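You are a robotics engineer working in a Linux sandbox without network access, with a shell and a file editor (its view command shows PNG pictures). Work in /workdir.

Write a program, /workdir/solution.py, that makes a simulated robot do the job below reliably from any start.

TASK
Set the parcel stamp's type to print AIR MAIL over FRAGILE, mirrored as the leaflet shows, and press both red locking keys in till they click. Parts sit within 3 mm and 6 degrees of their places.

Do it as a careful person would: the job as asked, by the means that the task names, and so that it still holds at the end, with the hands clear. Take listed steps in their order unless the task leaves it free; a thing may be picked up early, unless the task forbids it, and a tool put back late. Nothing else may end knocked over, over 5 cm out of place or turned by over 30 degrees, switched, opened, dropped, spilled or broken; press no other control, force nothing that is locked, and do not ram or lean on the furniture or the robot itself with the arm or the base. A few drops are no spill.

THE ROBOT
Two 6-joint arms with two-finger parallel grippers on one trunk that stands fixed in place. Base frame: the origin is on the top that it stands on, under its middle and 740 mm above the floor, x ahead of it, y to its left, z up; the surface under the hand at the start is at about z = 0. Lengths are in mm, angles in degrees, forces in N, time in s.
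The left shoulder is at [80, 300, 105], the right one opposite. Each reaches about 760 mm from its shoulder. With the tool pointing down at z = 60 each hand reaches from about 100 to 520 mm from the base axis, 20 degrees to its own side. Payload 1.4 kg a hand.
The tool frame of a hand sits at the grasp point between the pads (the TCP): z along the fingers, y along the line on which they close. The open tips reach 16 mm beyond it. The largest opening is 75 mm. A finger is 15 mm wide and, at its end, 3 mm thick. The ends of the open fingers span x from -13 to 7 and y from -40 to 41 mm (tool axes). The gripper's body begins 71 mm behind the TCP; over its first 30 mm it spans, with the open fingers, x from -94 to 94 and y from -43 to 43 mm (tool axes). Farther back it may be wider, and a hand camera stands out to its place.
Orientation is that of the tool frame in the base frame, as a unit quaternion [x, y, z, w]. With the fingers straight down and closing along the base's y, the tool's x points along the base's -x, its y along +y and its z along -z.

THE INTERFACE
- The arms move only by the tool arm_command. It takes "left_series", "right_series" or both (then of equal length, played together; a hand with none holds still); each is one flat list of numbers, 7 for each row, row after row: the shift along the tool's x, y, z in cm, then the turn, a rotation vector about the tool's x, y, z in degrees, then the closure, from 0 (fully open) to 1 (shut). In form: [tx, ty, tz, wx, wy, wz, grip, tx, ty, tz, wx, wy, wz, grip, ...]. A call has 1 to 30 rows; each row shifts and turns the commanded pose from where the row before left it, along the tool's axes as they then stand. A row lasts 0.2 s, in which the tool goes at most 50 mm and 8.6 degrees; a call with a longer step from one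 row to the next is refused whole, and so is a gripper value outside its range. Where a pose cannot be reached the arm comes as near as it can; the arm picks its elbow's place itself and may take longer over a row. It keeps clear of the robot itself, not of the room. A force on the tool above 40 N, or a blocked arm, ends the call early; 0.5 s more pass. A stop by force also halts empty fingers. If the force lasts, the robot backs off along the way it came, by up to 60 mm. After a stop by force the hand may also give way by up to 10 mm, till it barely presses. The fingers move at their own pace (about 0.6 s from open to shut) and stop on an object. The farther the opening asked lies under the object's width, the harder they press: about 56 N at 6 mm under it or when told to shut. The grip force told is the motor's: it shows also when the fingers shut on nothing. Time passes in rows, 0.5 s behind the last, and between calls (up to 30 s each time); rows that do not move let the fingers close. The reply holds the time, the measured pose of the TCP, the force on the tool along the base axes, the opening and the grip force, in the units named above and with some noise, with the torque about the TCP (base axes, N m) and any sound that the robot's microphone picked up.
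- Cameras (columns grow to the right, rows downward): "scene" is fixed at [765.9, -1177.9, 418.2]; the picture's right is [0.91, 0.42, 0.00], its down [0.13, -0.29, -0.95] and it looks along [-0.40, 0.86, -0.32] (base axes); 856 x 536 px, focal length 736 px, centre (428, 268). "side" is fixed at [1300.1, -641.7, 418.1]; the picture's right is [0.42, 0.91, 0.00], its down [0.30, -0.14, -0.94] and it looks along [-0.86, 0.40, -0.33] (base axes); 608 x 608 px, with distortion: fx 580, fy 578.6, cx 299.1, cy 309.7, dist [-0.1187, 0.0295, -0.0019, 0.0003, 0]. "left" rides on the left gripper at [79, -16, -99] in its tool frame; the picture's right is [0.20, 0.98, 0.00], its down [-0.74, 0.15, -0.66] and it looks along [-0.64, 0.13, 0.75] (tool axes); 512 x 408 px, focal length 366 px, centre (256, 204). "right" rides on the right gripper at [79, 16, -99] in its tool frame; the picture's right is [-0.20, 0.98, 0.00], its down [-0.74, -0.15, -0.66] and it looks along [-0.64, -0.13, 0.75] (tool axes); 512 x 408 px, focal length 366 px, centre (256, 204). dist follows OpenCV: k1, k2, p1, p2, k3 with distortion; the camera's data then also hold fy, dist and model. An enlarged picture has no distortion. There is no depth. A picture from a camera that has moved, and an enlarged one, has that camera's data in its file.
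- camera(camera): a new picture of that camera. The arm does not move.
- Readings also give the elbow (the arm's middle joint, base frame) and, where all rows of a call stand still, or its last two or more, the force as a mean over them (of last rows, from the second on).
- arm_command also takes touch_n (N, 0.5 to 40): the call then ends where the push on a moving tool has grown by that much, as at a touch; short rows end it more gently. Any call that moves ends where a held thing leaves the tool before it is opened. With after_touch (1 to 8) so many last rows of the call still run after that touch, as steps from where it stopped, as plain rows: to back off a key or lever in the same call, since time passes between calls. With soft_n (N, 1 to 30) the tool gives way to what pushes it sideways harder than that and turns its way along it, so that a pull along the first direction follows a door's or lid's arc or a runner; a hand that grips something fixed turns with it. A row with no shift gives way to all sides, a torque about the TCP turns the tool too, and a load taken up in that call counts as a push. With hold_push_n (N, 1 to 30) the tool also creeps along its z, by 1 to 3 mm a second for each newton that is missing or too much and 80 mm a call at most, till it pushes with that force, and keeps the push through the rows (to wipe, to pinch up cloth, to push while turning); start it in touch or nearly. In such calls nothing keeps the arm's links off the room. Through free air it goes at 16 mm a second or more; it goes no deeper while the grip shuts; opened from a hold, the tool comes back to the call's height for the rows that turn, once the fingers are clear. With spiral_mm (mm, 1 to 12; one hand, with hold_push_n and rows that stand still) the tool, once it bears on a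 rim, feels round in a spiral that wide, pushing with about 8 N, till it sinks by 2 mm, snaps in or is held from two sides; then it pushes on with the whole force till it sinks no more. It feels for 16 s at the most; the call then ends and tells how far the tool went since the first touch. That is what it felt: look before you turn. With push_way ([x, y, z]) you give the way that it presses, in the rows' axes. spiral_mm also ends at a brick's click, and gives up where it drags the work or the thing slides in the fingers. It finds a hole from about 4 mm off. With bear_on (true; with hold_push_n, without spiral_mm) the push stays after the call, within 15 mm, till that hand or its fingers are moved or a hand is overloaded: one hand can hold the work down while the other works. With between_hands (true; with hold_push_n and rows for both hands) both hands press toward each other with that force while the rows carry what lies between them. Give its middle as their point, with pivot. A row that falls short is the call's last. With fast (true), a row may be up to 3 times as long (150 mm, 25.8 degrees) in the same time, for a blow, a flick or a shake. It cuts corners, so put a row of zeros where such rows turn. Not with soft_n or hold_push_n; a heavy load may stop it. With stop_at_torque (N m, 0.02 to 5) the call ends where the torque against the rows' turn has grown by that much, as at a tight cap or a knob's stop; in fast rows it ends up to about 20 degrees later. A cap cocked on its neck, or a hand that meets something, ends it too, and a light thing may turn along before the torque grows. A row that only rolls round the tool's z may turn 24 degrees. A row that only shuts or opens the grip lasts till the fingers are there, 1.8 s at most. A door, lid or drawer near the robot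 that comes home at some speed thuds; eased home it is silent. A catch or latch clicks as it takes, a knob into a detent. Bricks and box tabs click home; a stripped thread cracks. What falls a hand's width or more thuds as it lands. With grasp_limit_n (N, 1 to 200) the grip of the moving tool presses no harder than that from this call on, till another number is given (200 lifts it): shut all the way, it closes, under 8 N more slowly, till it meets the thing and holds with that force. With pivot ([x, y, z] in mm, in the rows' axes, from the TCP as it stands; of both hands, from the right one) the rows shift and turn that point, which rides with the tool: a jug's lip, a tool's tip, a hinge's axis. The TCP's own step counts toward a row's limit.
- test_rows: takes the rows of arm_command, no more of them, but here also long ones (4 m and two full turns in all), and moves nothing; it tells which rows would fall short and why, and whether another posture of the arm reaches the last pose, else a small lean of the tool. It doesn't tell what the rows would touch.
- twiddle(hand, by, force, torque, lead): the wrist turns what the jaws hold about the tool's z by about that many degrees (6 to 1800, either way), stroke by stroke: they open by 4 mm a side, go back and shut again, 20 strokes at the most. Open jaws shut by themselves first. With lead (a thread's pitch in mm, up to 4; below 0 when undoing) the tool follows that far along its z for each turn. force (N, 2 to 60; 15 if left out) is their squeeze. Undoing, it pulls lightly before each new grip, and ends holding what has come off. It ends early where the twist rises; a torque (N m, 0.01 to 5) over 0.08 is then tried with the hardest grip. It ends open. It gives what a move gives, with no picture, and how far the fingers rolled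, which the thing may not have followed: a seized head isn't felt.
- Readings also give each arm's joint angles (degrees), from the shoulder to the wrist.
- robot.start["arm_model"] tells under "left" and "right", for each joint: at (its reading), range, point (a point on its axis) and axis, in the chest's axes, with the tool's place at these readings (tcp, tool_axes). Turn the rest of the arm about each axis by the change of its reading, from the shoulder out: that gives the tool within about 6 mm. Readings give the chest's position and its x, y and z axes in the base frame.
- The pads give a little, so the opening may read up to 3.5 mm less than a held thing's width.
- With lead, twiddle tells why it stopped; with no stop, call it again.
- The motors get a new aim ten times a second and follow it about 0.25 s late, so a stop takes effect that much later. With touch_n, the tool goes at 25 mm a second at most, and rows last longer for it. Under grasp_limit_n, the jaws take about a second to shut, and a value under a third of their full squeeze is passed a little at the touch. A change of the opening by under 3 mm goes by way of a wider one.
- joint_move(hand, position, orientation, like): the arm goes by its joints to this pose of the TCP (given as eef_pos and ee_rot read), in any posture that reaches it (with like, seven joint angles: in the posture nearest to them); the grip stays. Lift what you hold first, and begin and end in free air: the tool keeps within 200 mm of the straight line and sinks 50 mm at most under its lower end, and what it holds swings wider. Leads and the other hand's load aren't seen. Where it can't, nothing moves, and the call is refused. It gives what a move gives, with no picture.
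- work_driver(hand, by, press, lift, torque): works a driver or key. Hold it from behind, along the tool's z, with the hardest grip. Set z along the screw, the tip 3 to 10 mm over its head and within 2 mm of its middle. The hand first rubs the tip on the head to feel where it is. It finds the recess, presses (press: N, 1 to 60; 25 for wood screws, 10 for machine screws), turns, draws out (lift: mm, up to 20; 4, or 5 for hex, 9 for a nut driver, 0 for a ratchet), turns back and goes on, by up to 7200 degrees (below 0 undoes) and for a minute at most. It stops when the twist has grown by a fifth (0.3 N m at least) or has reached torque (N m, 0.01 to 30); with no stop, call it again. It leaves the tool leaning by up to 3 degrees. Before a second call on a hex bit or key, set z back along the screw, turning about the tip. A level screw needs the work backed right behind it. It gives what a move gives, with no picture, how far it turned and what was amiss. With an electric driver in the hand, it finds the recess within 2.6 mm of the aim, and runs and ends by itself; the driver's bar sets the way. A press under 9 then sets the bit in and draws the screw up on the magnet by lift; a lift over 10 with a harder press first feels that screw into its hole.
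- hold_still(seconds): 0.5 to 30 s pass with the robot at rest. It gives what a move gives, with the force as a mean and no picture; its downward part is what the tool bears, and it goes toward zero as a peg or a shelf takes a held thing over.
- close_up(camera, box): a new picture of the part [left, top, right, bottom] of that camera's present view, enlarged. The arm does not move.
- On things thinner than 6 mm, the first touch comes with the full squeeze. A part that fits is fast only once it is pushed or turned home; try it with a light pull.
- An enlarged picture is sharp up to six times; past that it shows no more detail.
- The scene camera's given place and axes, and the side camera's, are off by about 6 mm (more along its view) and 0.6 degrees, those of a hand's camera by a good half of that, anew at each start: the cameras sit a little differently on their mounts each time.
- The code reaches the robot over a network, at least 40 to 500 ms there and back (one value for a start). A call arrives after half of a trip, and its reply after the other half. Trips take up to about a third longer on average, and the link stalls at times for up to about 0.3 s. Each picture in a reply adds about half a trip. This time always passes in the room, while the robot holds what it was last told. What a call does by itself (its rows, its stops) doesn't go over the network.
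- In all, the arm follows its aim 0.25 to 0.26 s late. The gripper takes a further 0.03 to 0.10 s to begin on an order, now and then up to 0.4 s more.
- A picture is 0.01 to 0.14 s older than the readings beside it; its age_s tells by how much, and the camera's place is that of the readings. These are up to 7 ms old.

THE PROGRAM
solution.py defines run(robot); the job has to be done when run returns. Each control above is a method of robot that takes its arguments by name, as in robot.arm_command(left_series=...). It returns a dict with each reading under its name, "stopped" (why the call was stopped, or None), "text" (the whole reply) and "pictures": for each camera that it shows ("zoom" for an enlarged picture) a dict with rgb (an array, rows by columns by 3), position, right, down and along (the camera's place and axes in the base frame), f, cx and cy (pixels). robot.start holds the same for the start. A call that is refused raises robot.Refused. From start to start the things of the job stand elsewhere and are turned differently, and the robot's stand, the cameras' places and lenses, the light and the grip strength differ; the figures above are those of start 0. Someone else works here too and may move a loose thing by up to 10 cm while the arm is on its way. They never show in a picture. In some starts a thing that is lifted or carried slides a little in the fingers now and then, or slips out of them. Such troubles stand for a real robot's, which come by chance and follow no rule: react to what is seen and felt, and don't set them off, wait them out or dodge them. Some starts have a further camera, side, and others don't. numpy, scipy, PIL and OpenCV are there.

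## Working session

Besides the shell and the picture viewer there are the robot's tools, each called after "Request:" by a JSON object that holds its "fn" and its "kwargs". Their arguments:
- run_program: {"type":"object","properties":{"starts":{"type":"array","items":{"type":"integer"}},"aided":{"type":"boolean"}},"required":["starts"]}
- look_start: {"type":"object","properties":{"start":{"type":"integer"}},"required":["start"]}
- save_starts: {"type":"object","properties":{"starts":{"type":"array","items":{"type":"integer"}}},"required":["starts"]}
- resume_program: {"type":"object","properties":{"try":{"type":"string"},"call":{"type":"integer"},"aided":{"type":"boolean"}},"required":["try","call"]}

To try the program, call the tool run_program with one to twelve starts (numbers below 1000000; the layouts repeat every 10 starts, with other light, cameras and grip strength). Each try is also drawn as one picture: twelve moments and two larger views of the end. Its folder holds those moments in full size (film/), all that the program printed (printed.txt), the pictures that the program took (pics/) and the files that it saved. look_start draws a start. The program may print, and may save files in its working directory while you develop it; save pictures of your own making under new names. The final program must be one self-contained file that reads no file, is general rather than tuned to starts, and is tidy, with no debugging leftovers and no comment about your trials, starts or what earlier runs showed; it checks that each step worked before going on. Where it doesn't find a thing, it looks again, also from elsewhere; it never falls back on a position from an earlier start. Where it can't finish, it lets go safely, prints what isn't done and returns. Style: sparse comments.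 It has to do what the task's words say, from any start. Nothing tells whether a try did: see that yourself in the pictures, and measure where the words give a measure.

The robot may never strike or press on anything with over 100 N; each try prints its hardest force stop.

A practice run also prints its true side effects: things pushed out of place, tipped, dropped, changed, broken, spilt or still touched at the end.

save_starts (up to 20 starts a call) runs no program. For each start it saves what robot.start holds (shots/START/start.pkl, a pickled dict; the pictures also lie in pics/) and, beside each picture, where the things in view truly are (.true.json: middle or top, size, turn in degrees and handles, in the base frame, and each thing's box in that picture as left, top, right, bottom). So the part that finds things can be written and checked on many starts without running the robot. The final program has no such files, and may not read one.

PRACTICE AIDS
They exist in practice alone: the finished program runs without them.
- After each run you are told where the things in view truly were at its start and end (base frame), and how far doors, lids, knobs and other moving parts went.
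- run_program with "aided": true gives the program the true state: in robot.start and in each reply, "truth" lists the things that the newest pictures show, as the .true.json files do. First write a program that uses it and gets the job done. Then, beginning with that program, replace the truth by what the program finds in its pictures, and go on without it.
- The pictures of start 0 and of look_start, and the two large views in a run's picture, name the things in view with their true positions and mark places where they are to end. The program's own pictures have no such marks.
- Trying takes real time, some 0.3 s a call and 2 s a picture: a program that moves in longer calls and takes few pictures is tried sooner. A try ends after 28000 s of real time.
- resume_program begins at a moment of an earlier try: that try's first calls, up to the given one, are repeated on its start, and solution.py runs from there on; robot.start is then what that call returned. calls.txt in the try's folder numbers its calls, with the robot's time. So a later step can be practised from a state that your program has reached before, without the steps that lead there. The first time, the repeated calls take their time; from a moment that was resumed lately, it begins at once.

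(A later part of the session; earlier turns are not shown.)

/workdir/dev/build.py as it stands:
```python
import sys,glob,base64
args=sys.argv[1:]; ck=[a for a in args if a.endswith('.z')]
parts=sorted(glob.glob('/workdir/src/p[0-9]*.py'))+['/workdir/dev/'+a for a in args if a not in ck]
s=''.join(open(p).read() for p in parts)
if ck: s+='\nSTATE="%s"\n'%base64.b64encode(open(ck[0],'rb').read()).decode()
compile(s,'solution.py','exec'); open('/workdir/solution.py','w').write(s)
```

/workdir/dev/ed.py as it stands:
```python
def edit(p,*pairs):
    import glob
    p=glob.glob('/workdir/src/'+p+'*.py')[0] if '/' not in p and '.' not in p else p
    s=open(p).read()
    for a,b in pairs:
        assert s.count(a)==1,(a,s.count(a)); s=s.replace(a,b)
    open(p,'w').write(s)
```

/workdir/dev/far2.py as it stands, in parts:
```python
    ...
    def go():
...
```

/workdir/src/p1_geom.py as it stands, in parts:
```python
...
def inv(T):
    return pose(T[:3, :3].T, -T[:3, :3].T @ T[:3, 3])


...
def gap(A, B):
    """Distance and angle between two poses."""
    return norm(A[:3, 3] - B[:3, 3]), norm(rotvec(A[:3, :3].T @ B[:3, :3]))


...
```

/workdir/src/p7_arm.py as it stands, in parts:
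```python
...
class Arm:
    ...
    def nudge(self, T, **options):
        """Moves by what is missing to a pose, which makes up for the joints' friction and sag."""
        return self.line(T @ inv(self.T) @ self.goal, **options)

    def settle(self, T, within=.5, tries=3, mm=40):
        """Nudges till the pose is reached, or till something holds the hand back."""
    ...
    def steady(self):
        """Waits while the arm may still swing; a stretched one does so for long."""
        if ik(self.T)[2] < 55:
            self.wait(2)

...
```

Request:
{"fn": "run_program", "kwargs": {"starts": [162,1052,1062,1072,1082,1092], "aided": true}}

```text
start 162: the program ran to its end; ended at 639 s after 267 calls; force stops 0; side effects: none; picture: runs/057_start162/film.png
truly, at the start (base frame, mm): letter a type block middle [349.0, 30.0, 12.0], turned 157.0 degrees; letter a type block middle [334.0, -106.0, 12.0], turned 34.0 degrees; letter a type block middle [137.0, -168.0, 12.0], turned -65.0 degrees; letter i type block middle [267.0, -306.0, 12.0], turned -128.0 degrees; letter i type block middle [364.0, -364.0, 12.0], turned 33.0 degrees; letter r type block middle [763.0, -520.0, 12.0], turned 51.0 degrees; letter r type block middle [428.0, -580.0, 12.0], turned -161.0 degrees; blank type block middle [369.0, -578.0, 11.0], turned -72.0 degrees; letter m type block middle [589.0, -278.0, 12.0], turned -148.0 degrees; letter l type block middle [312.0, -397.0, 12.0], turned 35.0 degrees; letter l type block middle [545.0, -291.0, 12.0], turned -41.0 degrees; letter f type block middle [463.0, -92.0, 12.0], turned -50.0 degrees; letter g type block middle [473.0, -187.0, 12.0], turned -91.0 degrees; letter e type block middle [128.0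, 12.0, 12.0], turned -47.0 degrees; locking key middle [494.0, -360.0, 10.0], turned -108.0 degrees; locking key middle [788.0, -277.0, 10.0], turned 33.0 degrees
truly, at the end (base frame, mm): letter a type block middle [349.0, 30.0, 12.0], turned 157.0 degrees; letter a type block middle [334.0, -106.0, 12.0], turned 34.0 degrees; letter a type block middle [137.0, -168.0, 12.0], turned -65.0 degrees; letter i type block middle [267.0, -306.0, 12.0], turned -128.0 degrees; letter i type block middle [364.0, -364.0, 12.0], turned 33.0 degrees; letter r type block middle [763.0, -520.0, 12.0], turned 51.0 degrees; letter r type block middle [428.0, -580.0, 12.0], turned -161.0 degrees; blank type block middle [369.0, -578.0, 11.0], turned -72.0 degrees; letter m type block middle [589.0, -278.0, 12.0], turned -148.0 degrees; letter l type block middle [312.0, -397.0, 12.0], turned 35.0 degrees; letter l type block middle [545.0, -291.0, 12.0], turned -41.0 degrees; letter f type block middle [463.0, -92.0, 12.0], turned -50.0 degrees; letter g type block middle [473.0, -187.0, 12.0], turned -91.0 degrees; locking key middle [494.0, -360.0, 10.0], turned -108.0 degrees; locking key middle [616.0, -227.0, 7.0], turned 55.0 degrees; parcel stamp middle [385.0, -251.0, 42.0], turned -45.0 degrees
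FARDONE True
END [0, 0] loose 2 clicks 0 setbacks 2

start 1052: the program ran to its end; ended at 441 s after 254 calls; force stops 0; side effects: none; picture: runs/057_start1052/film.png
truly, at the start (base frame, mm): letter a type block middle [349.0, 30.0, 12.0], turned 157.0 degrees; letter a type block middle [334.0, -106.0, 12.0], turned 34.0 degrees; letter a type block middle [137.0, -168.0, 12.0], turned -65.0 degrees; letter i type block middle [267.0, -306.0, 12.0], turned -128.0 degrees; letter i type block middle [278.0, -172.0, 12.0], turned 158.0 degrees; letter i type block middle [364.0, -364.0, 12.0], turned 33.0 degrees; letter r type block middle [763.0, -520.0, 12.0], turned 51.0 degrees; letter r type block middle [428.0, -580.0, 12.0], turned -161.0 degrees; blank type block middle [369.0, -578.0, 11.0], turned -72.0 degrees; letter m type block middle [589.0, -278.0, 12.0], turned -148.0 degrees; letter l type block middle [312.0, -397.0, 12.0], turned 35.0 degrees; letter l type block middle [545.0, -291.0, 12.0], turned -41.0 degrees; letter f type block middle [463.0, -92.0, 12.0], turned -50.0 degrees; letter g type block middle [473.0, -187.0, 12.0], turned -91.0 degrees; letter e type block middle [128.0, 12.0, 12.0], turned -47.0 degrees; locking key middle [494.0, -360.0, 10.0], turned -108.0 degrees
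truly, at the end (base frame, mm): letter a type block middle [349.0, 30.0, 12.0], turned 157.0 degrees; letter a type block middle [334.0, -106.0, 12.0], turned 34.0 degrees; letter a type block middle [137.0, -168.0, 12.0], turned -65.0 degrees; letter i type block middle [267.0, -306.0, 12.0], turned -128.0 degrees; letter i type block middle [278.0, -172.0, 12.0], turned 158.0 degrees; letter i type block middle [364.0, -364.0, 12.0], turned 33.0 degrees; letter r type block middle [763.0, -520.0, 12.0], turned 51.0 degrees; letter r type block middle [428.0, -580.0, 12.0], turned -161.0 degrees; blank type block middle [369.0, -578.0, 11.0], turned -72.0 degrees; letter m type block middle [589.0, -278.0, 12.0], turned -148.0 degrees; letter l type block middle [312.0, -397.0, 12.0], turned 35.0 degrees; letter l type block middle [545.0, -291.0, 12.0], turned -41.0 degrees; letter f type block middle [463.0, -92.0, 12.0], turned -50.0 degrees; letter g type block middle [473.0, -187.0, 12.0], turned -91.0 degrees; letter e type block middle [128.0, 12.0, 12.0], turned -47.0 degrees; locking key middle [494.0, -360.0, 10.0], turned -108.0 degrees
FARDONE True
END [0, 0] loose 2 clicks 0 setbacks 1

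start 1062: the program ran to its end; ended at 753 s after 366 calls; force stops 0; side effects: none; picture: runs/057_start1062/film.png
truly, at the start (base frame, mm): letter a type block middle [349.0, 30.0, 12.0], turned 157.0 degrees; letter a type block middle [334.0, -106.0, 12.0], turned 34.0 degrees; letter a type block middle [137.0, -168.0, 12.0], turned -65.0 degrees; letter i type block middle [267.0, -306.0, 12.0], turned -128.0 degrees; letter i type block middle [278.0, -172.0, 12.0], turned 158.0 degrees; letter i type block middle [364.0, -364.0, 12.0], turned 33.0 degrees; letter r type block middle [763.0, -520.0, 12.0], turned 51.0 degrees; letter r type block middle [428.0, -580.0, 12.0], turned -161.0 degrees; blank type block middle [369.0, -578.0, 11.0], turned -72.0 degrees; letter m type block middle [589.0, -278.0, 12.0], turned -148.0 degrees; letter l type block middle [312.0, -397.0, 12.0], turned 35.0 degrees; letter l type block middle [545.0, -291.0, 12.0], turned -41.0 degrees; letter f type block middle [463.0, -92.0, 12.0], turned -50.0 degrees; letter g type block middle [473.0, -187.0, 12.0], turned -91.0 degrees; letter e type block middle [128.0, 12.0, 12.0], turned -47.0 degrees; locking key middle [494.0, -360.0, 10.0], turned -108.0 degrees
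truly, at the end (base frame, mm): letter a type block middle [349.0, 30.0, 12.0], turned 157.0 degrees; letter a type block middle [334.0, -106.0, 12.0], turned 34.0 degrees; letter a type block middle [137.0, -168.0, 12.0], turned -65.0 degrees; letter i type block middle [267.0, -306.0, 12.0], turned -128.0 degrees; letter i type block middle [278.0, -172.0, 12.0], turned 158.0 degrees; letter i type block middle [364.0, -364.0, 12.0], turned 33.0 degrees; letter r type block middle [763.0, -520.0, 12.0], turned 51.0 degrees; letter r type block middle [428.0, -580.0, 12.0], turned -161.0 degrees; blank type block middle [369.0, -578.0, 11.0], turned -72.0 degrees; letter m type block middle [589.0, -278.0, 12.0], turned -148.0 degrees; letter l type block middle [312.0, -397.0, 12.0], turned 35.0 degrees; letter l type block middle [545.0, -291.0, 12.0], turned -41.0 degrees; letter f type block middle [463.0, -92.0, 12.0], turned -50.0 degrees; letter g type block middle [473.0, -187.0, 12.0], turned -91.0 degrees; letter e type block middle [128.0, 12.0, 12.0], turned -47.0 degrees; locking key middle [494.0, -360.0, 10.0], turned -108.0 degrees
FARDONE True
END [0, 0] loose 2 clicks 0 setbacks 4

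start 1072: the program ran to its end; ended at 520 s after 267 calls; force stops 0; side effects: none; picture: runs/057_start1072/film.png
truly, at the start (base frame, mm): letter a type block middle [349.0, 30.0, 12.0], turned 157.0 degrees; letter a type block middle [334.0, -106.0, 12.0], turned 34.0 degrees; letter a type block middle [137.0, -168.0, 12.0], turned -65.0 degrees; letter i type block middle [267.0, -306.0, 12.0], turned -128.0 degrees; letter i type block middle [278.0, -172.0, 12.0], turned 158.0 degrees; letter i type block middle [364.0, -364.0, 12.0], turned 33.0 degrees; letter r type block middle [763.0, -520.0, 12.0], turned 51.0 degrees; letter r type block middle [428.0, -580.0, 12.0], turned -161.0 degrees; blank type block middle [369.0, -578.0, 11.0], turned -72.0 degrees; letter m type block middle [589.0, -278.0, 12.0], turned -148.0 degrees; letter l type block middle [312.0, -397.0, 12.0], turned 35.0 degrees; letter l type block middle [545.0, -291.0, 12.0], turned -41.0 degrees; letter f type block middle [463.0, -92.0, 12.0], turned -50.0 degrees; letter g type block middle [473.0, -187.0, 12.0], turned -91.0 degrees; letter e type block middle [128.0, 12.0, 12.0], turned -47.0 degrees; locking key middle [494.0, -360.0, 10.0], turned -108.0 degrees
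truly, at the end (base frame, mm): letter a type block middle [349.0, 30.0, 12.0], turned 157.0 degrees; letter a type block middle [334.0, -106.0, 12.0], turned 34.0 degrees; letter a type block middle [137.0, -168.0, 12.0], turned -65.0 degrees; letter i type block middle [267.0, -306.0, 12.0], turned -128.0 degrees; letter i type block middle [278.0, -172.0, 12.0], turned 158.0 degrees; letter i type block middle [364.0, -364.0, 12.0], turned 33.0 degrees; letter r type block middle [763.0, -520.0, 12.0], turned 51.0 degrees; letter r type block middle [428.0, -580.0, 12.0], turned -161.0 degrees; blank type block middle [369.0, -578.0, 11.0], turned -72.0 degrees; letter m type block middle [589.0, -278.0, 12.0], turned -148.0 degrees; letter l type block middle [312.0, -397.0, 12.0], turned 35.0 degrees; letter l type block middle [545.0, -291.0, 12.0], turned -41.0 degrees; letter f type block middle [463.0, -92.0, 12.0], turned -50.0 degrees; letter g type block middle [473.0, -187.0, 12.0], turned -91.0 degrees; letter e type block middle [128.0, 12.0, 12.0], turned -47.0 degrees; locking key middle [494.0, -360.0, 10.0], turned -108.0 degrees
FARDONE True
END [0, 0] loose 2 clicks 0 setbacks 1

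start 1082: the program ran to its end; ended at 619 s after 298 calls; force stops 0; side effects: none; picture: runs/057_start1082/film.png
truly, at the start (base frame, mm): letter a type block middle [349.0, 30.0, 12.0], turned 157.0 degrees; letter a type block middle [334.0, -106.0, 12.0], turned 34.0 degrees; letter a type block middle [137.0, -168.0, 12.0], turned -65.0 degrees; letter i type block middle [267.0, -306.0, 12.0], turned -128.0 degrees; letter i type block middle [278.0, -172.0, 12.0], turned 158.0 degrees; letter i type block middle [364.0, -364.0, 12.0], turned 33.0 degrees; letter r type block middle [763.0, -520.0, 12.0], turned 51.0 degrees; letter r type block middle [428.0, -580.0, 12.0], turned -161.0 degrees; blank type block middle [369.0, -578.0, 11.0], turned -72.0 degrees; letter m type block middle [589.0, -278.0, 12.0], turned -148.0 degrees; letter l type block middle [312.0, -397.0, 12.0], turned 35.0 degrees; letter l type block middle [545.0, -291.0, 12.0], turned -41.0 degrees; letter f type block middle [463.0, -92.0, 12.0], turned -50.0 degrees; letter g type block middle [473.0, -187.0, 12.0], turned -91.0 degrees; letter e type block middle [128.0, 12.0, 12.0], turned -47.0 degrees; locking key middle [494.0, -360.0, 10.0], turned -108.0 degrees
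truly, at the end (base frame, mm): letter a type block middle [349.0, 30.0, 12.0], turned 157.0 degrees; letter a type block middle [334.0, -106.0, 12.0], turned 34.0 degrees; letter a type block middle [137.0, -168.0, 12.0], turned -65.0 degrees; letter i type block middle [267.0, -306.0, 12.0], turned -128.0 degrees; letter i type block middle [278.0, -172.0, 12.0], turned 158.0 degrees; letter i type block middle [364.0, -364.0, 12.0], turned 33.0 degrees; letter r type block middle [763.0, -520.0, 12.0], turned 51.0 degrees; letter r type block middle [428.0, -580.0, 12.0], turned -161.0 degrees; blank type block middle [369.0, -578.0, 11.0], turned -72.0 degrees; letter m type block middle [589.0, -278.0, 12.0], turned -148.0 degrees; letter l type block middle [312.0, -397.0, 12.0], turned 35.0 degrees; letter l type block middle [545.0, -291.0, 12.0], turned -41.0 degrees; letter f type block middle [463.0, -92.0, 12.0], turned -50.0 degrees; letter g type block middle [473.0, -187.0, 12.0], turned -91.0 degrees; letter e type block middle [128.0, 12.0, 12.0], turned -47.0 degrees; locking key middle [494.0, -360.0, 10.0], turned -108.0 degrees
FARDONE True
END [0, 0] loose 2 clicks 0 setbacks 1

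start 1092: the program ran to its end; ended at 402 s after 217 calls; force stops 0; side effects: none; picture: runs/057_start1092/film.png
truly, at the start (base frame, mm): letter a type block middle [349.0, 30.0, 12.0], turned 157.0 degrees; letter a type block middle [334.0, -106.0, 12.0], turned 34.0 degrees; letter a type block middle [137.0, -168.0, 12.0], turned -65.0 degrees; letter i type block middle [267.0, -306.0, 12.0], turned -128.0 degrees; letter i type block middle [278.0, -172.0, 12.0], turned 158.0 degrees; letter i type block middle [364.0, -364.0, 12.0], turned 33.0 degrees; letter r type block middle [763.0, -520.0, 12.0], turned 51.0 degrees; letter r type block middle [428.0, -580.0, 12.0], turned -161.0 degrees; blank type block middle [369.0, -578.0, 11.0], turned -72.0 degrees; letter m type block middle [589.0, -278.0, 12.0], turned -148.0 degrees; letter l type block middle [312.0, -397.0, 12.0], turned 35.0 degrees; letter l type block middle [545.0, -291.0, 12.0], turned -41.0 degrees; letter f type block middle [463.0, -92.0, 12.0], turned -50.0 degrees; letter g type block middle [473.0, -187.0, 12.0], turned -91.0 degrees; letter e type block middle [128.0, 12.0, 12.0], turned -47.0 degrees; locking key middle [494.0, -360.0, 10.0], turned -108.0 degrees
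truly, at the end (base frame, mm): letter a type block middle [349.0, 30.0, 12.0], turned 157.0 degrees; letter a type block middle [334.0, -106.0, 12.0], turned 34.0 degrees; letter a type block middle [137.0, -168.0, 12.0], turned -65.0 degrees; letter i type block middle [267.0, -306.0, 12.0], turned -128.0 degrees; letter i type block middle [278.0, -172.0, 12.0], turned 158.0 degrees; letter i type block middle [364.0, -364.0, 12.0], turned 33.0 degrees; letter r type block middle [763.0, -520.0, 12.0], turned 51.0 degrees; letter r type block middle [428.0, -580.0, 12.0], turned -161.0 degrees; blank type block middle [369.0, -578.0, 11.0], turned -72.0 degrees; letter m type block middle [589.0, -278.0, 12.0], turned -148.0 degrees; letter l type block middle [312.0, -397.0, 12.0], turned 35.0 degrees; letter l type block middle [545.0, -291.0, 12.0], turned -41.0 degrees; letter f type block middle [463.0, -92.0, 12.0], turned -50.0 degrees; letter g type block middle [473.0, -187.0, 12.0], turned -91.0 degrees; letter e type block middle [128.0, 12.0, 12.0], turned -47.0 degrees; locking key middle [494.0, -360.0, 10.0], turned -108.0 degrees
FARDONE True
END [0, 0] loose 2 clicks 0 setbacks 0
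```

```bash
cd /workdir; for s in 162 1052 1062 1072 1082 1092; do echo "== $s"; n=$(grep -n "survey" runs/057_start$s/notes.txt | head -1 | cut -d: -f1); tail -n +$((n+1)) runs/057_start$s/notes.txt | grep -v "examine\|recover\|check_hold\|lose " | sed 's/spares.*tip-part/tip-part/; s/\[(.letter.*//' | cut -c1-135 | head -30; done
```

```text
== 162
[61 c147 64s] plan key rank4 final=False b0.59 p81>81 o71 e0.6 look16 DRAG -150 L60 turn14 [ -6.  82.  28. -10.  69.  71.]
[62 c150 64s] reread True key@[818, -278, 10] z+ yaw34 0.0
[62 c151 103s] plan key rank4 final=False b-0.00 p80>80 o63 e0.5 look16 DRAG -135 L60 turn13 [-6. 83. 27. -9. 69. 72.]
[63 c156 141s] plan key rank4 final=False b-0.00 p80>80 o63 e0.5 look16 DRAG -135 L60 turn13 [-6. 83. 27. -9. 69. 72.]
[63 c164 141s] close_in calls 8 miss [-0.2  3.2 -0.6]
[63 c164 141s] DRAGAT key@[818, -278, 10] z+ yaw34 tip-part [-0.   0.5 16.5] 
[63 c165 141s]   line [ 2.8  0.6 12.5] F [2. 1. 4.] [ -6.  84.  27. -12.  69.  72.]
[63 c166 141s]   line [-39.7 -41.    2.4] F [ 8.  0. -0.] [-10.  69.  58. -27.  65.  71.]
[63 c167 141s]   line [-42.  -40.1  51. ] F [ 0. -0. -3.] [-10.  63.  58. -20.  65.  71.]
[63 c167 141s] drag key@[776, -321, 10] z+ yaw34 r 717
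[63 c168 142s] plan key rank2 final=False b-2.07 p59>59 o38 e0.9 look45 LOOSE skew37 [-2. 69. 38. 14. 98. 37.] [-106.   28.]
[64 c172 142s] reread False key@[776, -321, 10] z+ yaw34 0.0
[65 c173 142s] !! SETBACK the part is not where it was
[70 c186 186s] plan key rank4 final=False b0.60 p75>75 o30 e0.7 look16 DRAG -150 L60 turn13 [-6. 82. 28. -4. 70. 69.]
[71 c189 186s] reread True key@[808, -284, 7] x- yaw128 0.0
[71 c190 226s] plan key rank4 final=False b0.59 p76>76 o47 e0.5 look110 DRAG -150 L60 turn12 [-6. 82. 27. -4. 72. 73.]
[72 c194 264s] plan key rank4 final=False b0.59 p76>76 o47 e0.5 look110 DRAG -150 L60 turn12 [-6. 82. 27. -4. 72. 73.]
[72 c202 264s] close_in calls 8 miss [-1.4  6.8 -1.3]
[72 c202 264s] DRAGAT key@[808, -284, 7] x- yaw128 tip-part [ 6.9  1.5 17.3] 
[72 c203 264s]   line [8.4 3.5 9. ] F [-12.   2.   5.] [-6. 82. 29. -8. 71. 73.]
[72 c205 264s]   line [-41.5 -24.8   8.7] F [7. 0. 1.] [ -9.  65.  64. -26.  68.  73.]
[72 c206 264s]   line [-49.6 -24.5  45.5] F [-0.  0. -1.] [ -9.  59.  64. -16.  68.  72.]
[72 c206 264s] drag key@[757, -316, 7] x- yaw128 r 697
[72 c207 267s] plan key rank2 final=False b-1.77 p55>55 o35 e0.7 look32 LOOSE skew32 [-1. 67. 41. 18. 98. 30.] [-106.   28.]
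[73 c211 268s] reread True key@[758, -310, 10] x- yaw150 1.2
[74 c213 271s] plan key rank2 final=False b-1.10 p55>55 o28 e0.7 look24 LOOSE skew14 [-1. 66. 41. 18. 98. 34.] [-106.   28.]
[75 c217 271s] reread True key@[761, -311, 10] x- yaw126 2.5
[75 c218 272s] !! SETBACK the part does not lie as it seemed
[76 c222 272s] reread True key@[762, -311, 7] x- yaw127 0.0
[76 c223 280s] plan key rank3 final=False b1.00 p68>68 o70 e2.0 look16 DRAG -150 L40 turn14 [-9. 68. 47. -1. 70. 73.]
== 1052
[64 c151 66s] plan key rank4 final=False b0.59 p80>80 o67 e0.8 look16 DRAG -150 L60 turn14 [-6. 82. 28. -9. 69. 72.]
[65 c154 66s] reread True key@[815, -276, 10] z+ yaw32 0.0
[65 c155 104s] plan key rank4 final=False b0.11 p81>81 o66 e0.5 look16 DRAG -150 L60 turn15 [ -6.  82.  28. -10.  68.  72.]
[66 c161 142s] plan key rank4 final=False b0.11 p81>81 o66 e0.5 look16 DRAG -150 L60 turn15 [ -6.  82.  28. -10.  68.  72.]
[66 c166 142s] close_in calls 5 miss [0.1 0.2 0.4]
[66 c166 142s] DRAGAT key@[815, -276, 10] z+ yaw32 tip-part [ 1.2  0.7 13.2] 
[66 c167 142s]   line [ 5.1  1.  11.1] F [ 5. -1.  2.] [ -6.  84.  27. -13.  68.  72.]
[66 c169 142s]   line [-47.3 -31.2   1.4] F [ 7. -0. -2.] [-10.  66.  64. -31.  65.  71.]
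[66 c170 142s]   line [-48.5 -30.7  53.6] F [ 2.  0. -3.] [-10.  60.  63. -23.  65.  72.]
[66 c170 142s] drag key@[764, -308, 10] z+ yaw32 r 704
[66 c171 150s] plan key rank3 final=False b1.00 p68>68 o45 e2.0 look32 DRAG -150 L60 turn14 [-8. 67. 48. -1. 70. 62.]
[67 c174 150s] reread False key@[764, -308, 10] z+ yaw32 0.0
[69 c176 150s] !! SETBACK the part is not where it was
[71 c182 154s] plan key rank3 final=False b1.00 p68>68 o45 e2.0 look75 DRAG -150 L60 turn4 [-5. 72. 41. -0. 81. 78.]
[72 c185 154s] reread True key@[789, -297, 10] z+ yaw34 0.0
[73 c187 158s] plan key rank3 final=False b1.00 p68>68 o45 e2.0 look75 DRAG -150 L60 turn4 [-5. 72. 41. -0. 81. 78.]
[74 c190 158s] reread True key@[789, -297, 10] z+ yaw34 0.0
[74 c196 158s] close_in calls 9 miss [-0.3 -0.5  0.2]
[74 c196 158s] DRAGAT key@[789, -297, 10] z+ yaw34 tip-part [10.1  0.4 12.6] 
[74 c197 158s]   line [13.8  1.9 10. ] F [-2.  0.  4.] [-5. 72. 42. -4. 81. 79.]
[74 c198 158s]   line [-36.  -27.1  10.3] F [ 8. -0.  1.] [ -9.  58.  71. -20.  78.  78.]
[74 c199 158s]   line [-44.1 -27.5  49.1] F [ 0.  0. -3.] [-9. 53. 69. -9. 78. 78.]
[74 c199 158s] drag key@[737, -327, 10] z+ yaw34 r 677
[74 c200 165s] plan key rank2 final=False b-1.23 p53>53 o39 e1.9 look16 LOOSE skew22 [  1.  66.  39.  26. 113.  34.] [-99.  99.]
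[75 c204 165s] reread True key@[740, -321, 10] z+ yaw35 0.2
[76 c206 171s] plan key rank2 final=False b-1.38 p53>53 o40 e2.0 look16 LOOSE skew26 [  1.  65.  41.  23. 108.  30.] [-77.  21.]
[77 c210 171s] reread True key@[740, -323, 11] z+ yaw35 0.8
[77 c212 171s] close_in calls 6 miss [ 0.6 -0.5  0.2]
[77 c219 171s] put_down key@[665, -296, 10] z+ yaw35
[77 c220 171s] plan key rank0 final=True b-0.13 p40>40 o36 e2.0 look16
== 1062
[67 c156 60s] plan key rank4 final=False b-0.03 p81>81 o69 e0.5 look16 DRAG -135 L60 turn14 [ -6.  82.  27. -10.  69.  71.]
[68 c159 60s] reread True key@[812, -281, 10] z+ yaw32 0.0
[68 c160 97s] plan key rank4 final=False b0.60 p80>80 o70 e0.8 look16 DRAG -135 L60 turn13 [-6. 82. 28. -9. 70. 71.]
[69 c166 136s] plan key rank4 final=False b0.59 p80>80 o67 e0.8 look16 DRAG -150 L60 turn13 [ -6.  82.  28. -10.  70.  72.]
[69 c174 136s] close_in calls 8 miss [ 1.4 -4.4  0.6]
[69 c174 136s] DRAGAT key@[812, -281, 10] z+ yaw32 tip-part [4.5 1.7 8.3] 
[69 c175 136s]   line [10.4  1.4 12.1] F [ 3. -1.  5.] [ -6.  84.  26. -12.  70.  72.]
[69 c177 136s]   line [-42.7 -29.2   1.7] F [ 8.  0. -0.] [ -9.  66.  64. -30.  67.  71.]
[69 c178 136s]   line [-46.3 -29.3  46.4] F [ 1.  1. -3.] [ -9.  60.  63. -21.  67.  71.]
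[69 c178 136s] drag key@[761, -312, 10] z+ yaw32 r 701
[69 c179 138s] plan key rank2 final=False b-2.06 p55>55 o38 e0.9 look16 LOOSE skew36 [-1. 67. 40. 19. 98. 38.] [-121.   70.]
[70 c183 138s] reread False key@[761, -312, 10] z+ yaw32 0.0
[71 c184 138s] !! SETBACK the part is not where it was
[74 c193 176s] plan key rank4 final=False b0.60 p74>74 o41 e0.9 look110 DRAG -150 L60 turn12 [-6. 81. 29. -3. 72. 70.]
[75 c196 177s] reread True key@[806, -282, 7] x- yaw125 0.0
[75 c197 220s] plan key rank4 final=False b0.59 p75>75 o33 e0.7 look16 DRAG -150 L60 turn13 [-6. 82. 28. -4. 70. 70.]
[76 c202 255s] plan key rank4 final=False b0.59 p75>75 o33 e0.7 look16 DRAG -150 L60 turn13 [-6. 82. 28. -4. 70. 70.]
[76 c208 255s] close_in calls 6 miss [ 0.3 -2.5  1.6]
[76 c208 255s] DRAGAT key@[806, -282, 7] x- yaw125 tip-part [6.5 1.5 7.3] 
[76 c209 255s]   line [10.7  1.8  9.4] F [ 4. -1.  3.] [-6. 84. 26. -7. 70. 70.]
[76 c211 255s]   line [-39.8 -26.4   9.2] F [ 7. -0.  1.] [-10.  66.  64. -27.  67.  69.]
[76 c212 255s]   line [-45.2 -27.7  47.3] F [ 0.  1. -2.] [-10.  60.  63. -16.  66.  69.]
[76 c212 255s] drag key@[755, -314, 7] x- yaw125 r 695
[76 c213 263s] plan key rank3 final=False b1.00 p68>68 o70 e2.0 look16 DRAG -150 L40 turn4 [ -7.  61.  61. -10.  81.  78.]
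[77 c216 264s] reread True key@[767, -307, 9] x- yaw-54 2.3
[78 c218 270s] plan key rank3 final=False b1.00 p62>62 o45 e2.0 look75 DRAG -150 L60 turn4 [-6. 67. 45.  6. 82. 77.]
[79 c221 271s] reread True key@[767, -306, 10] x- yaw-54 2.4
[80 c223 275s] plan key rank3 final=False b1.00 p62>62 o45 e2.0 look110 DRAG -150 L60 turn4 [-6. 67. 46.  6. 82. 77.]
[81 c227 276s] reread True key@[768, -310, 7] x- yaw-54 0.0
[82 c229 280s] plan key rank3 final=False b1.00 p68>68 o70 e2.0 look45 DRAG -165 L60 turn4 [-6. 65. 53. -6. 81. 78.]
== 1072
[65 c150 69s] plan key rank4 final=False b0.59 p81>81 o68 e0.5 look16 DRAG -135 L60 turn15 [ -6.  82.  27. -10.  68.  71.]
[66 c153 69s] reread True key@[811, -279, 10] z+ yaw34 0.0
[66 c154 101s] plan key rank4 final=False b0.60 p80>80 o71 e0.8 look16 DRAG -150 L60 turn14 [-6. 81. 28. -9. 69. 71.]
[67 c159 136s] plan key rank4 final=False b0.60 p80>80 o71 e0.8 look16 DRAG -150 L60 turn14 [-6. 81. 28. -9. 69. 71.]
[67 c165 136s] close_in calls 6 miss [-0.4 -0.   0.1]
[67 c165 136s] DRAGAT key@[811, -279, 10] z+ yaw34 tip-part [ 6.3  1.3 13.3] 
[67 c166 136s]   line [10.   1.6 10.7] F [-12.   0.   4.] [ -6.  83.  28. -13.  70.  71.]
[67 c168 136s]   line [-42.2 -26.1  10.5] F [ 7. -0.  1.] [ -9.  65.  66. -33.  66.  71.]
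[67 c169 136s]   line [-47.9 -26.3  51.9] F [-1.  0. -2.] [ -9.  59.  65. -23.  66.  71.]
[67 c169 136s] drag key@[760, -310, 10] z+ yaw34 r 700
[67 c170 138s] plan key rank2 final=False b-1.87 p55>55 o32 e0.7 look16 LOOSE skew32 [  0.  67.  40.  19. 103.  41.] [-121.   70.]
[68 c174 139s] reread False key@[760, -310, 10] z+ yaw34 0.0
[70 c176 139s] !! SETBACK the part is not where it was
[72 c182 146s] plan key rank3 final=False b1.00 p68>68 o70 e2.0 look75 DRAG -135 L60 turn14 [-8. 70. 42.  2. 70. 74.]
[73 c185 146s] reread True key@[766, -303, 10] z+ yaw33 0.0
[74 c187 154s] plan key rank3 final=False b1.00 p68>68 o70 e2.0 look16 DRAG -135 L60 turn14 [-7. 68. 43.  2. 71. 62.]
[75 c191 154s] reread True key@[767, -305, 10] z+ yaw34 0.3
[76 c193 160s] plan key rank3 final=False b1.00 p68>68 o70 e2.0 look45 DRAG -150 L60 turn14 [-8. 70. 42.  2. 70. 74.]
[77 c197 160s] reread True key@[767, -307, 11] z+ yaw34 0.5
[78 c199 167s] plan key rank3 final=False b1.00 p68>68 o45 e2.0 look16 DRAG -150 L60 turn14 [-9. 69. 46. -2. 70. 73.]
[79 c203 167s] reread True key@[767, -305, 11] z+ yaw34 0.9
[79 c209 167s] close_in calls 10 miss [-0.1 -0.7  0.7]
[79 c209 167s] DRAGAT key@[767, -305, 11] z+ yaw34 tip-part [10.2  2.2 12.2] 
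[79 c210 167s]   line [14.   1.8  8.8] F [-8.  1.  3.] [-8. 70. 46. -4. 69. 73.]
[79 c211 167s]   line [-36.5 -25.4   8.9] F [ 6. -0.  1.] [-12.  57.  72. -18.  65.  72.]
[79 c212 167s]   line [-41.4 -25.4  52.7] F [ 0.  1. -3.] [-12.  52.  69.  -8.  66.  72.]
[79 c212 167s] drag key@[714, -334, 11] z+ yaw34 r 655
[79 c213 176s] plan key rank2 final=False b-0.74 p47>47 o40 e2.0 look16 LOOSE skew22 [ -6.  63.  41.  30.  77. -12.] [-43.  25.]
[80 c217 177s] reread True key@[721, -328, 11] z+ yaw33 1.1
[81 c219 184s] plan key rank2 final=False b-0.88 p49>49 o40 e2.0 look16 LOOSE skew26 [-4. 62. 45. 25. 81. -8.] [-48.  13.]
== 1082
[66 c157 63s] plan key rank4 final=False b0.39 p81>81 o70 e0.5 look16 DRAG -150 L60 turn14 [ -6.  82.  28. -10.  68.  72.]
[67 c161 63s] reread True key@[813, -279, 10] z+ yaw32 0.0
[67 c162 103s] plan key rank4 final=False b0.42 p81>81 o71 e0.5 look16 DRAG -150 L60 turn14 [ -6.  82.  27. -10.  68.  71.]
[68 c168 142s] plan key rank4 final=False b0.42 p81>81 o71 e0.5 look16 DRAG -150 L60 turn14 [ -6.  82.  27. -10.  68.  71.]
[68 c176 142s] close_in calls 8 miss [ 1.1 -5.1  1.8]
[68 c176 142s] DRAGAT key@[813, -279, 10] z+ yaw32 tip-part [4.5 1.3 7.6] 
[68 c177 142s]   line [ 8.4  2.  12. ] F [-10.   0.   4.] [ -6.  85.  24. -12.  68.  72.]
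[68 c179 142s]   line [-45.4 -26.9   2.7] F [ 8. -1. -1.] [ -9.  66.  65. -31.  65.  70.]
[68 c180 142s]   line [-49.2 -27.3  45.6] F [-4.  2. -2.] [ -9.  60.  64. -22.  65.  70.]
[68 c180 142s] drag key@[762, -310, 10] z+ yaw32 r 702
[68 c181 150s] plan key rank3 final=False b1.00 p74>74 o45 e2.0 look16 DRAG -150 L40 turn14 [ -8.  65.  59. -16.  69.  64.]
[69 c184 151s] reread False key@[762, -310, 10] z+ yaw32 0.0
[70 c185 151s] !! SETBACK the part is not where it was
[73 c194 195s] plan key rank4 final=False b0.60 p75>75 o31 e0.7 look110 DRAG -135 L60 turn13 [-6. 82. 28. -4. 70. 69.]
[74 c197 195s] reread True key@[808, -282, 7] x- yaw128 0.0
[74 c198 230s] plan key rank4 final=False b0.47 p76>76 o33 e0.5 look16 DRAG -150 L60 turn14 [-6. 83. 28. -5. 69. 69.]
[75 c203 263s] plan key rank4 final=False b0.47 p76>76 o33 e0.5 look16 DRAG -150 L60 turn14 [-6. 83. 28. -5. 69. 69.]
[75 c211 263s] close_in calls 8 miss [-0.4  0.7  0.4]
[75 c211 263s] DRAGAT key@[808, -282, 7] x- yaw128 tip-part [ 5.2  1.2 10.8] 
[75 c212 263s]   line [10.9  1.3  9. ] F [ 9. -2.  1.] [-6. 86. 24. -8. 69. 70.]
[75 c215 264s]   line [-41.6 -28.3   8.4] F [6. 0. 2.] [-10.  66.  64. -28.  65.  69.]
[75 c216 264s]   line [-49.  -28.8  41. ] F [-5.  1. -0.] [-10.  60.  63. -17.  66.  68.]
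[75 c216 264s] drag key@[756, -313, 7] x- yaw128 r 696
[75 c217 272s] plan key rank3 final=False b1.00 p62>62 o70 e2.0 look32 DRAG -150 L60 turn-6 [-4. 61. 55.  2. 92. 83.]
[76 c220 272s] reread True key@[762, -307, 10] x- yaw-51 3.1
[77 c222 280s] plan key rank3 final=False b1.00 p68>68 o70 e2.0 look32 DRAG -135 L40 turn14 [-8. 68. 46. -0. 70. 74.]
[78 c225 280s] reread True key@[763, -308, 8] x- yaw-50 1.0
[79 c227 285s] plan key rank3 final=False b1.00 p68>68 o70 e2.0 look24 DRAG -150 L40 turn14 [-8. 68. 46. -1. 70. 74.]
[80 c231 285s] reread True key@[763, -306, 9] x- yaw-50 1.3
[80 c234 285s] close_in calls 7 miss [-0.  -0.2  0.7]
== 1092
[62 c145 66s] plan key rank4 final=False b0.47 p81>81 o73 e0.5 look16 DRAG -150 L60 turn12 [ -6.  82.  27. -10.  71.  75.]
[63 c148 67s] reread True key@[817, -279, 10] z+ yaw33 0.0
[63 c149 107s] plan key rank4 final=False b0.28 p81>81 o71 e0.5 look16 DRAG -135 L60 turn12 [ -6.  82.  28. -10.  71.  74.]
[64 c154 146s] plan key rank4 final=False b0.28 p81>81 o71 e0.5 look16 DRAG -135 L60 turn12 [ -6.  82.  28. -10.  71.  74.]
[64 c160 146s] close_in calls 6 miss [-1.7  2.5  0.6]
[64 c160 146s] DRAGAT key@[817, -279, 10] z+ yaw33 tip-part [ 4.2  0.  15.9] 
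[64 c161 146s]   line [ 6.9  0.8 13.8] F [-1. -0.  6.] [ -6.  84.  26. -12.  71.  74.]
[64 c163 146s]   line [-34.6 -38.4  13.7] F [ 8. -0.  2.] [-10.  69.  58. -30.  66.  74.]
[64 c164 146s]   line [-39.3 -40.9  47.5] F [ 1.  0. -2.] [-10.  64.  57. -19.  66.  73.]
[64 c164 146s] drag key@[776, -323, 10] z+ yaw33 r 716
[64 c165 147s] plan key rank2 final=False b-2.08 p59>59 o38 e0.9 look32 LOOSE skew37 [-2. 69. 39. 14. 98. 37.] [-106.   28.]
[65 c169 148s] reread True key@[783, -318, 16] z+ yaw34 5.7
[66 c171 153s] plan key rank3 final=False b1.00 p68>68 o45 e2.0 look16 DRAG -150 L60 turn4 [-5. 69. 41.  2. 83. 52.]
[67 c175 153s] reread True key@[781, -319, 15] z+ yaw34 4.8
[68 c177 158s] plan key rank3 final=False b1.00 p68>68 o45 e2.0 look16 DRAG -150 L60 turn4 [-5. 69. 42.  1. 83. 52.]
[69 c181 158s] reread True key@[781, -318, 15] z+ yaw35 5.0
[69 c187 158s] close_in calls 10 miss [ 1.  -1.4  0.5]
[69 c187 158s] DRAGAT key@[781, -318, 15] z+ yaw35 tip-part [ 9.8  0.6 11.3] 
[69 c188 158s]   line [14.1  0.3  8.2] F [-5.  0.  4.] [-5. 70. 43. -1. 82. 52.]
[69 c189 158s]   line [-35.  -28.2   8.4] F [ 9. -0. -0.] [ -9.  55.  71. -16.  79.  51.]
[69 c190 158s]   line [-40.4 -28.2  51.4] F [ 3.  0. -2.] [-9. 51. 67. -5. 79. 51.]
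[69 c190 158s] drag key@[728, -347, 15] z+ yaw35 r 670
[69 c191 164s] plan key rank2 final=False b-1.01 p53>53 o38 e1.9 look16 LOOSE skew17 [  1.  65.  39.  28. 117.  39.] [-99.  99.]
[70 c195 164s] reread True key@[737, -345, 14] z+ yaw35 3.7
[71 c197 169s] plan key rank2 final=False b-1.36 p53>53 o39 e2.0 look16 LOOSE skew20 [  0.  64.  41.  25. 113.  34.] [-99.  99.]
[72 c201 169s] reread True key@[736, -347, 14] z+ yaw35 4.3
[72 c208 169s] close_in calls 11 miss [ 3.6 -2.6  2.1]
[72 c215 169s] put_down key@[638, -244, 10] z+ yaw35
[72 c217 170s] END
```

```bash
cd /workdir/dev; cp -r ../src src_bak12; grep -n "settle(\|steady()" ../src/*.py; python3 - <<'E'
from ed import edit
edit('p7',("""        for _ in range(tries):
            miss = max(gap(self.T, T))
""","""        for _ in range(tries):
            self.steady()
            miss = max(gap(self.T, T))
"""))
edit('p91',("if arm.nudge(grasp.T, mm=7) or (arm.T","if arm.nudge(grasp.T, mm=grasp.pace) or (arm.T"),
("""            raise
        arm.settle(grasp.T, .8)
""","""            raise
"""),
("""        arm, scene = self.arm, self.scene
        hold = inv(arm.T) @ grasp.part.T
""","""        arm, scene = self.arm, self.scene
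        arm.settle(grasp.T, .8)
        hold = inv(arm.T) @ grasp.part.T
"""),
('''`release` is the pitch for letting go."""

''','''`release` is the pitch for letting go."""

    pace = 7  # mm a row, on the last bit of the way down

'''),
('''draws a part by its top."""

''','''draws a part by its top."""

    pace = 2

'''))
E
python3 build.py dbg.py watch.py far2.py; awk 'length>120' ../src/*.py; diff -r src_bak12 ../src
```

```text
../src/p7_arm.py:78:    def settle(self, T, within=.5, tries=3, mm=40):
../src/p91_hand.py:157:        self.arm.steady()
../src/p91_hand.py:352:            arm.settle(grasp.above(14), 1.5, mm=12)
../src/p91_hand.py:358:        arm.settle(grasp.T, .8)
../src/p92_set.py:118:        self.arm.settle(self.tool_for(shift(self.held_at()[0, 3] - T[0, 3]) @ T), .6, tries, mm=mm)
../src/p92_set.py:215:        self.arm.settle(self.stamp @ shift(z=height) @ T)
diff -r src_bak12/p7_arm.py ../src/p7_arm.py
81a82
>             self.steady()
diff -r src_bak12/p91_hand.py ../src/p91_hand.py
27a28,29
>     pace = 7  # mm a row, on the last bit of the way down
> 
54a57,58
>     pace = 2
> 
353c357
<             if arm.nudge(grasp.T, mm=7) or (arm.T - grasp.T)[:3, 3] @ grasp.way > 7:
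---
>             if arm.nudge(grasp.T, mm=grasp.pace) or (arm.T - grasp.T)[:3, 3] @ grasp.way > 7:
358d361
<         arm.settle(grasp.T, .8)
369a373
>         arm.settle(grasp.T, .8)
```

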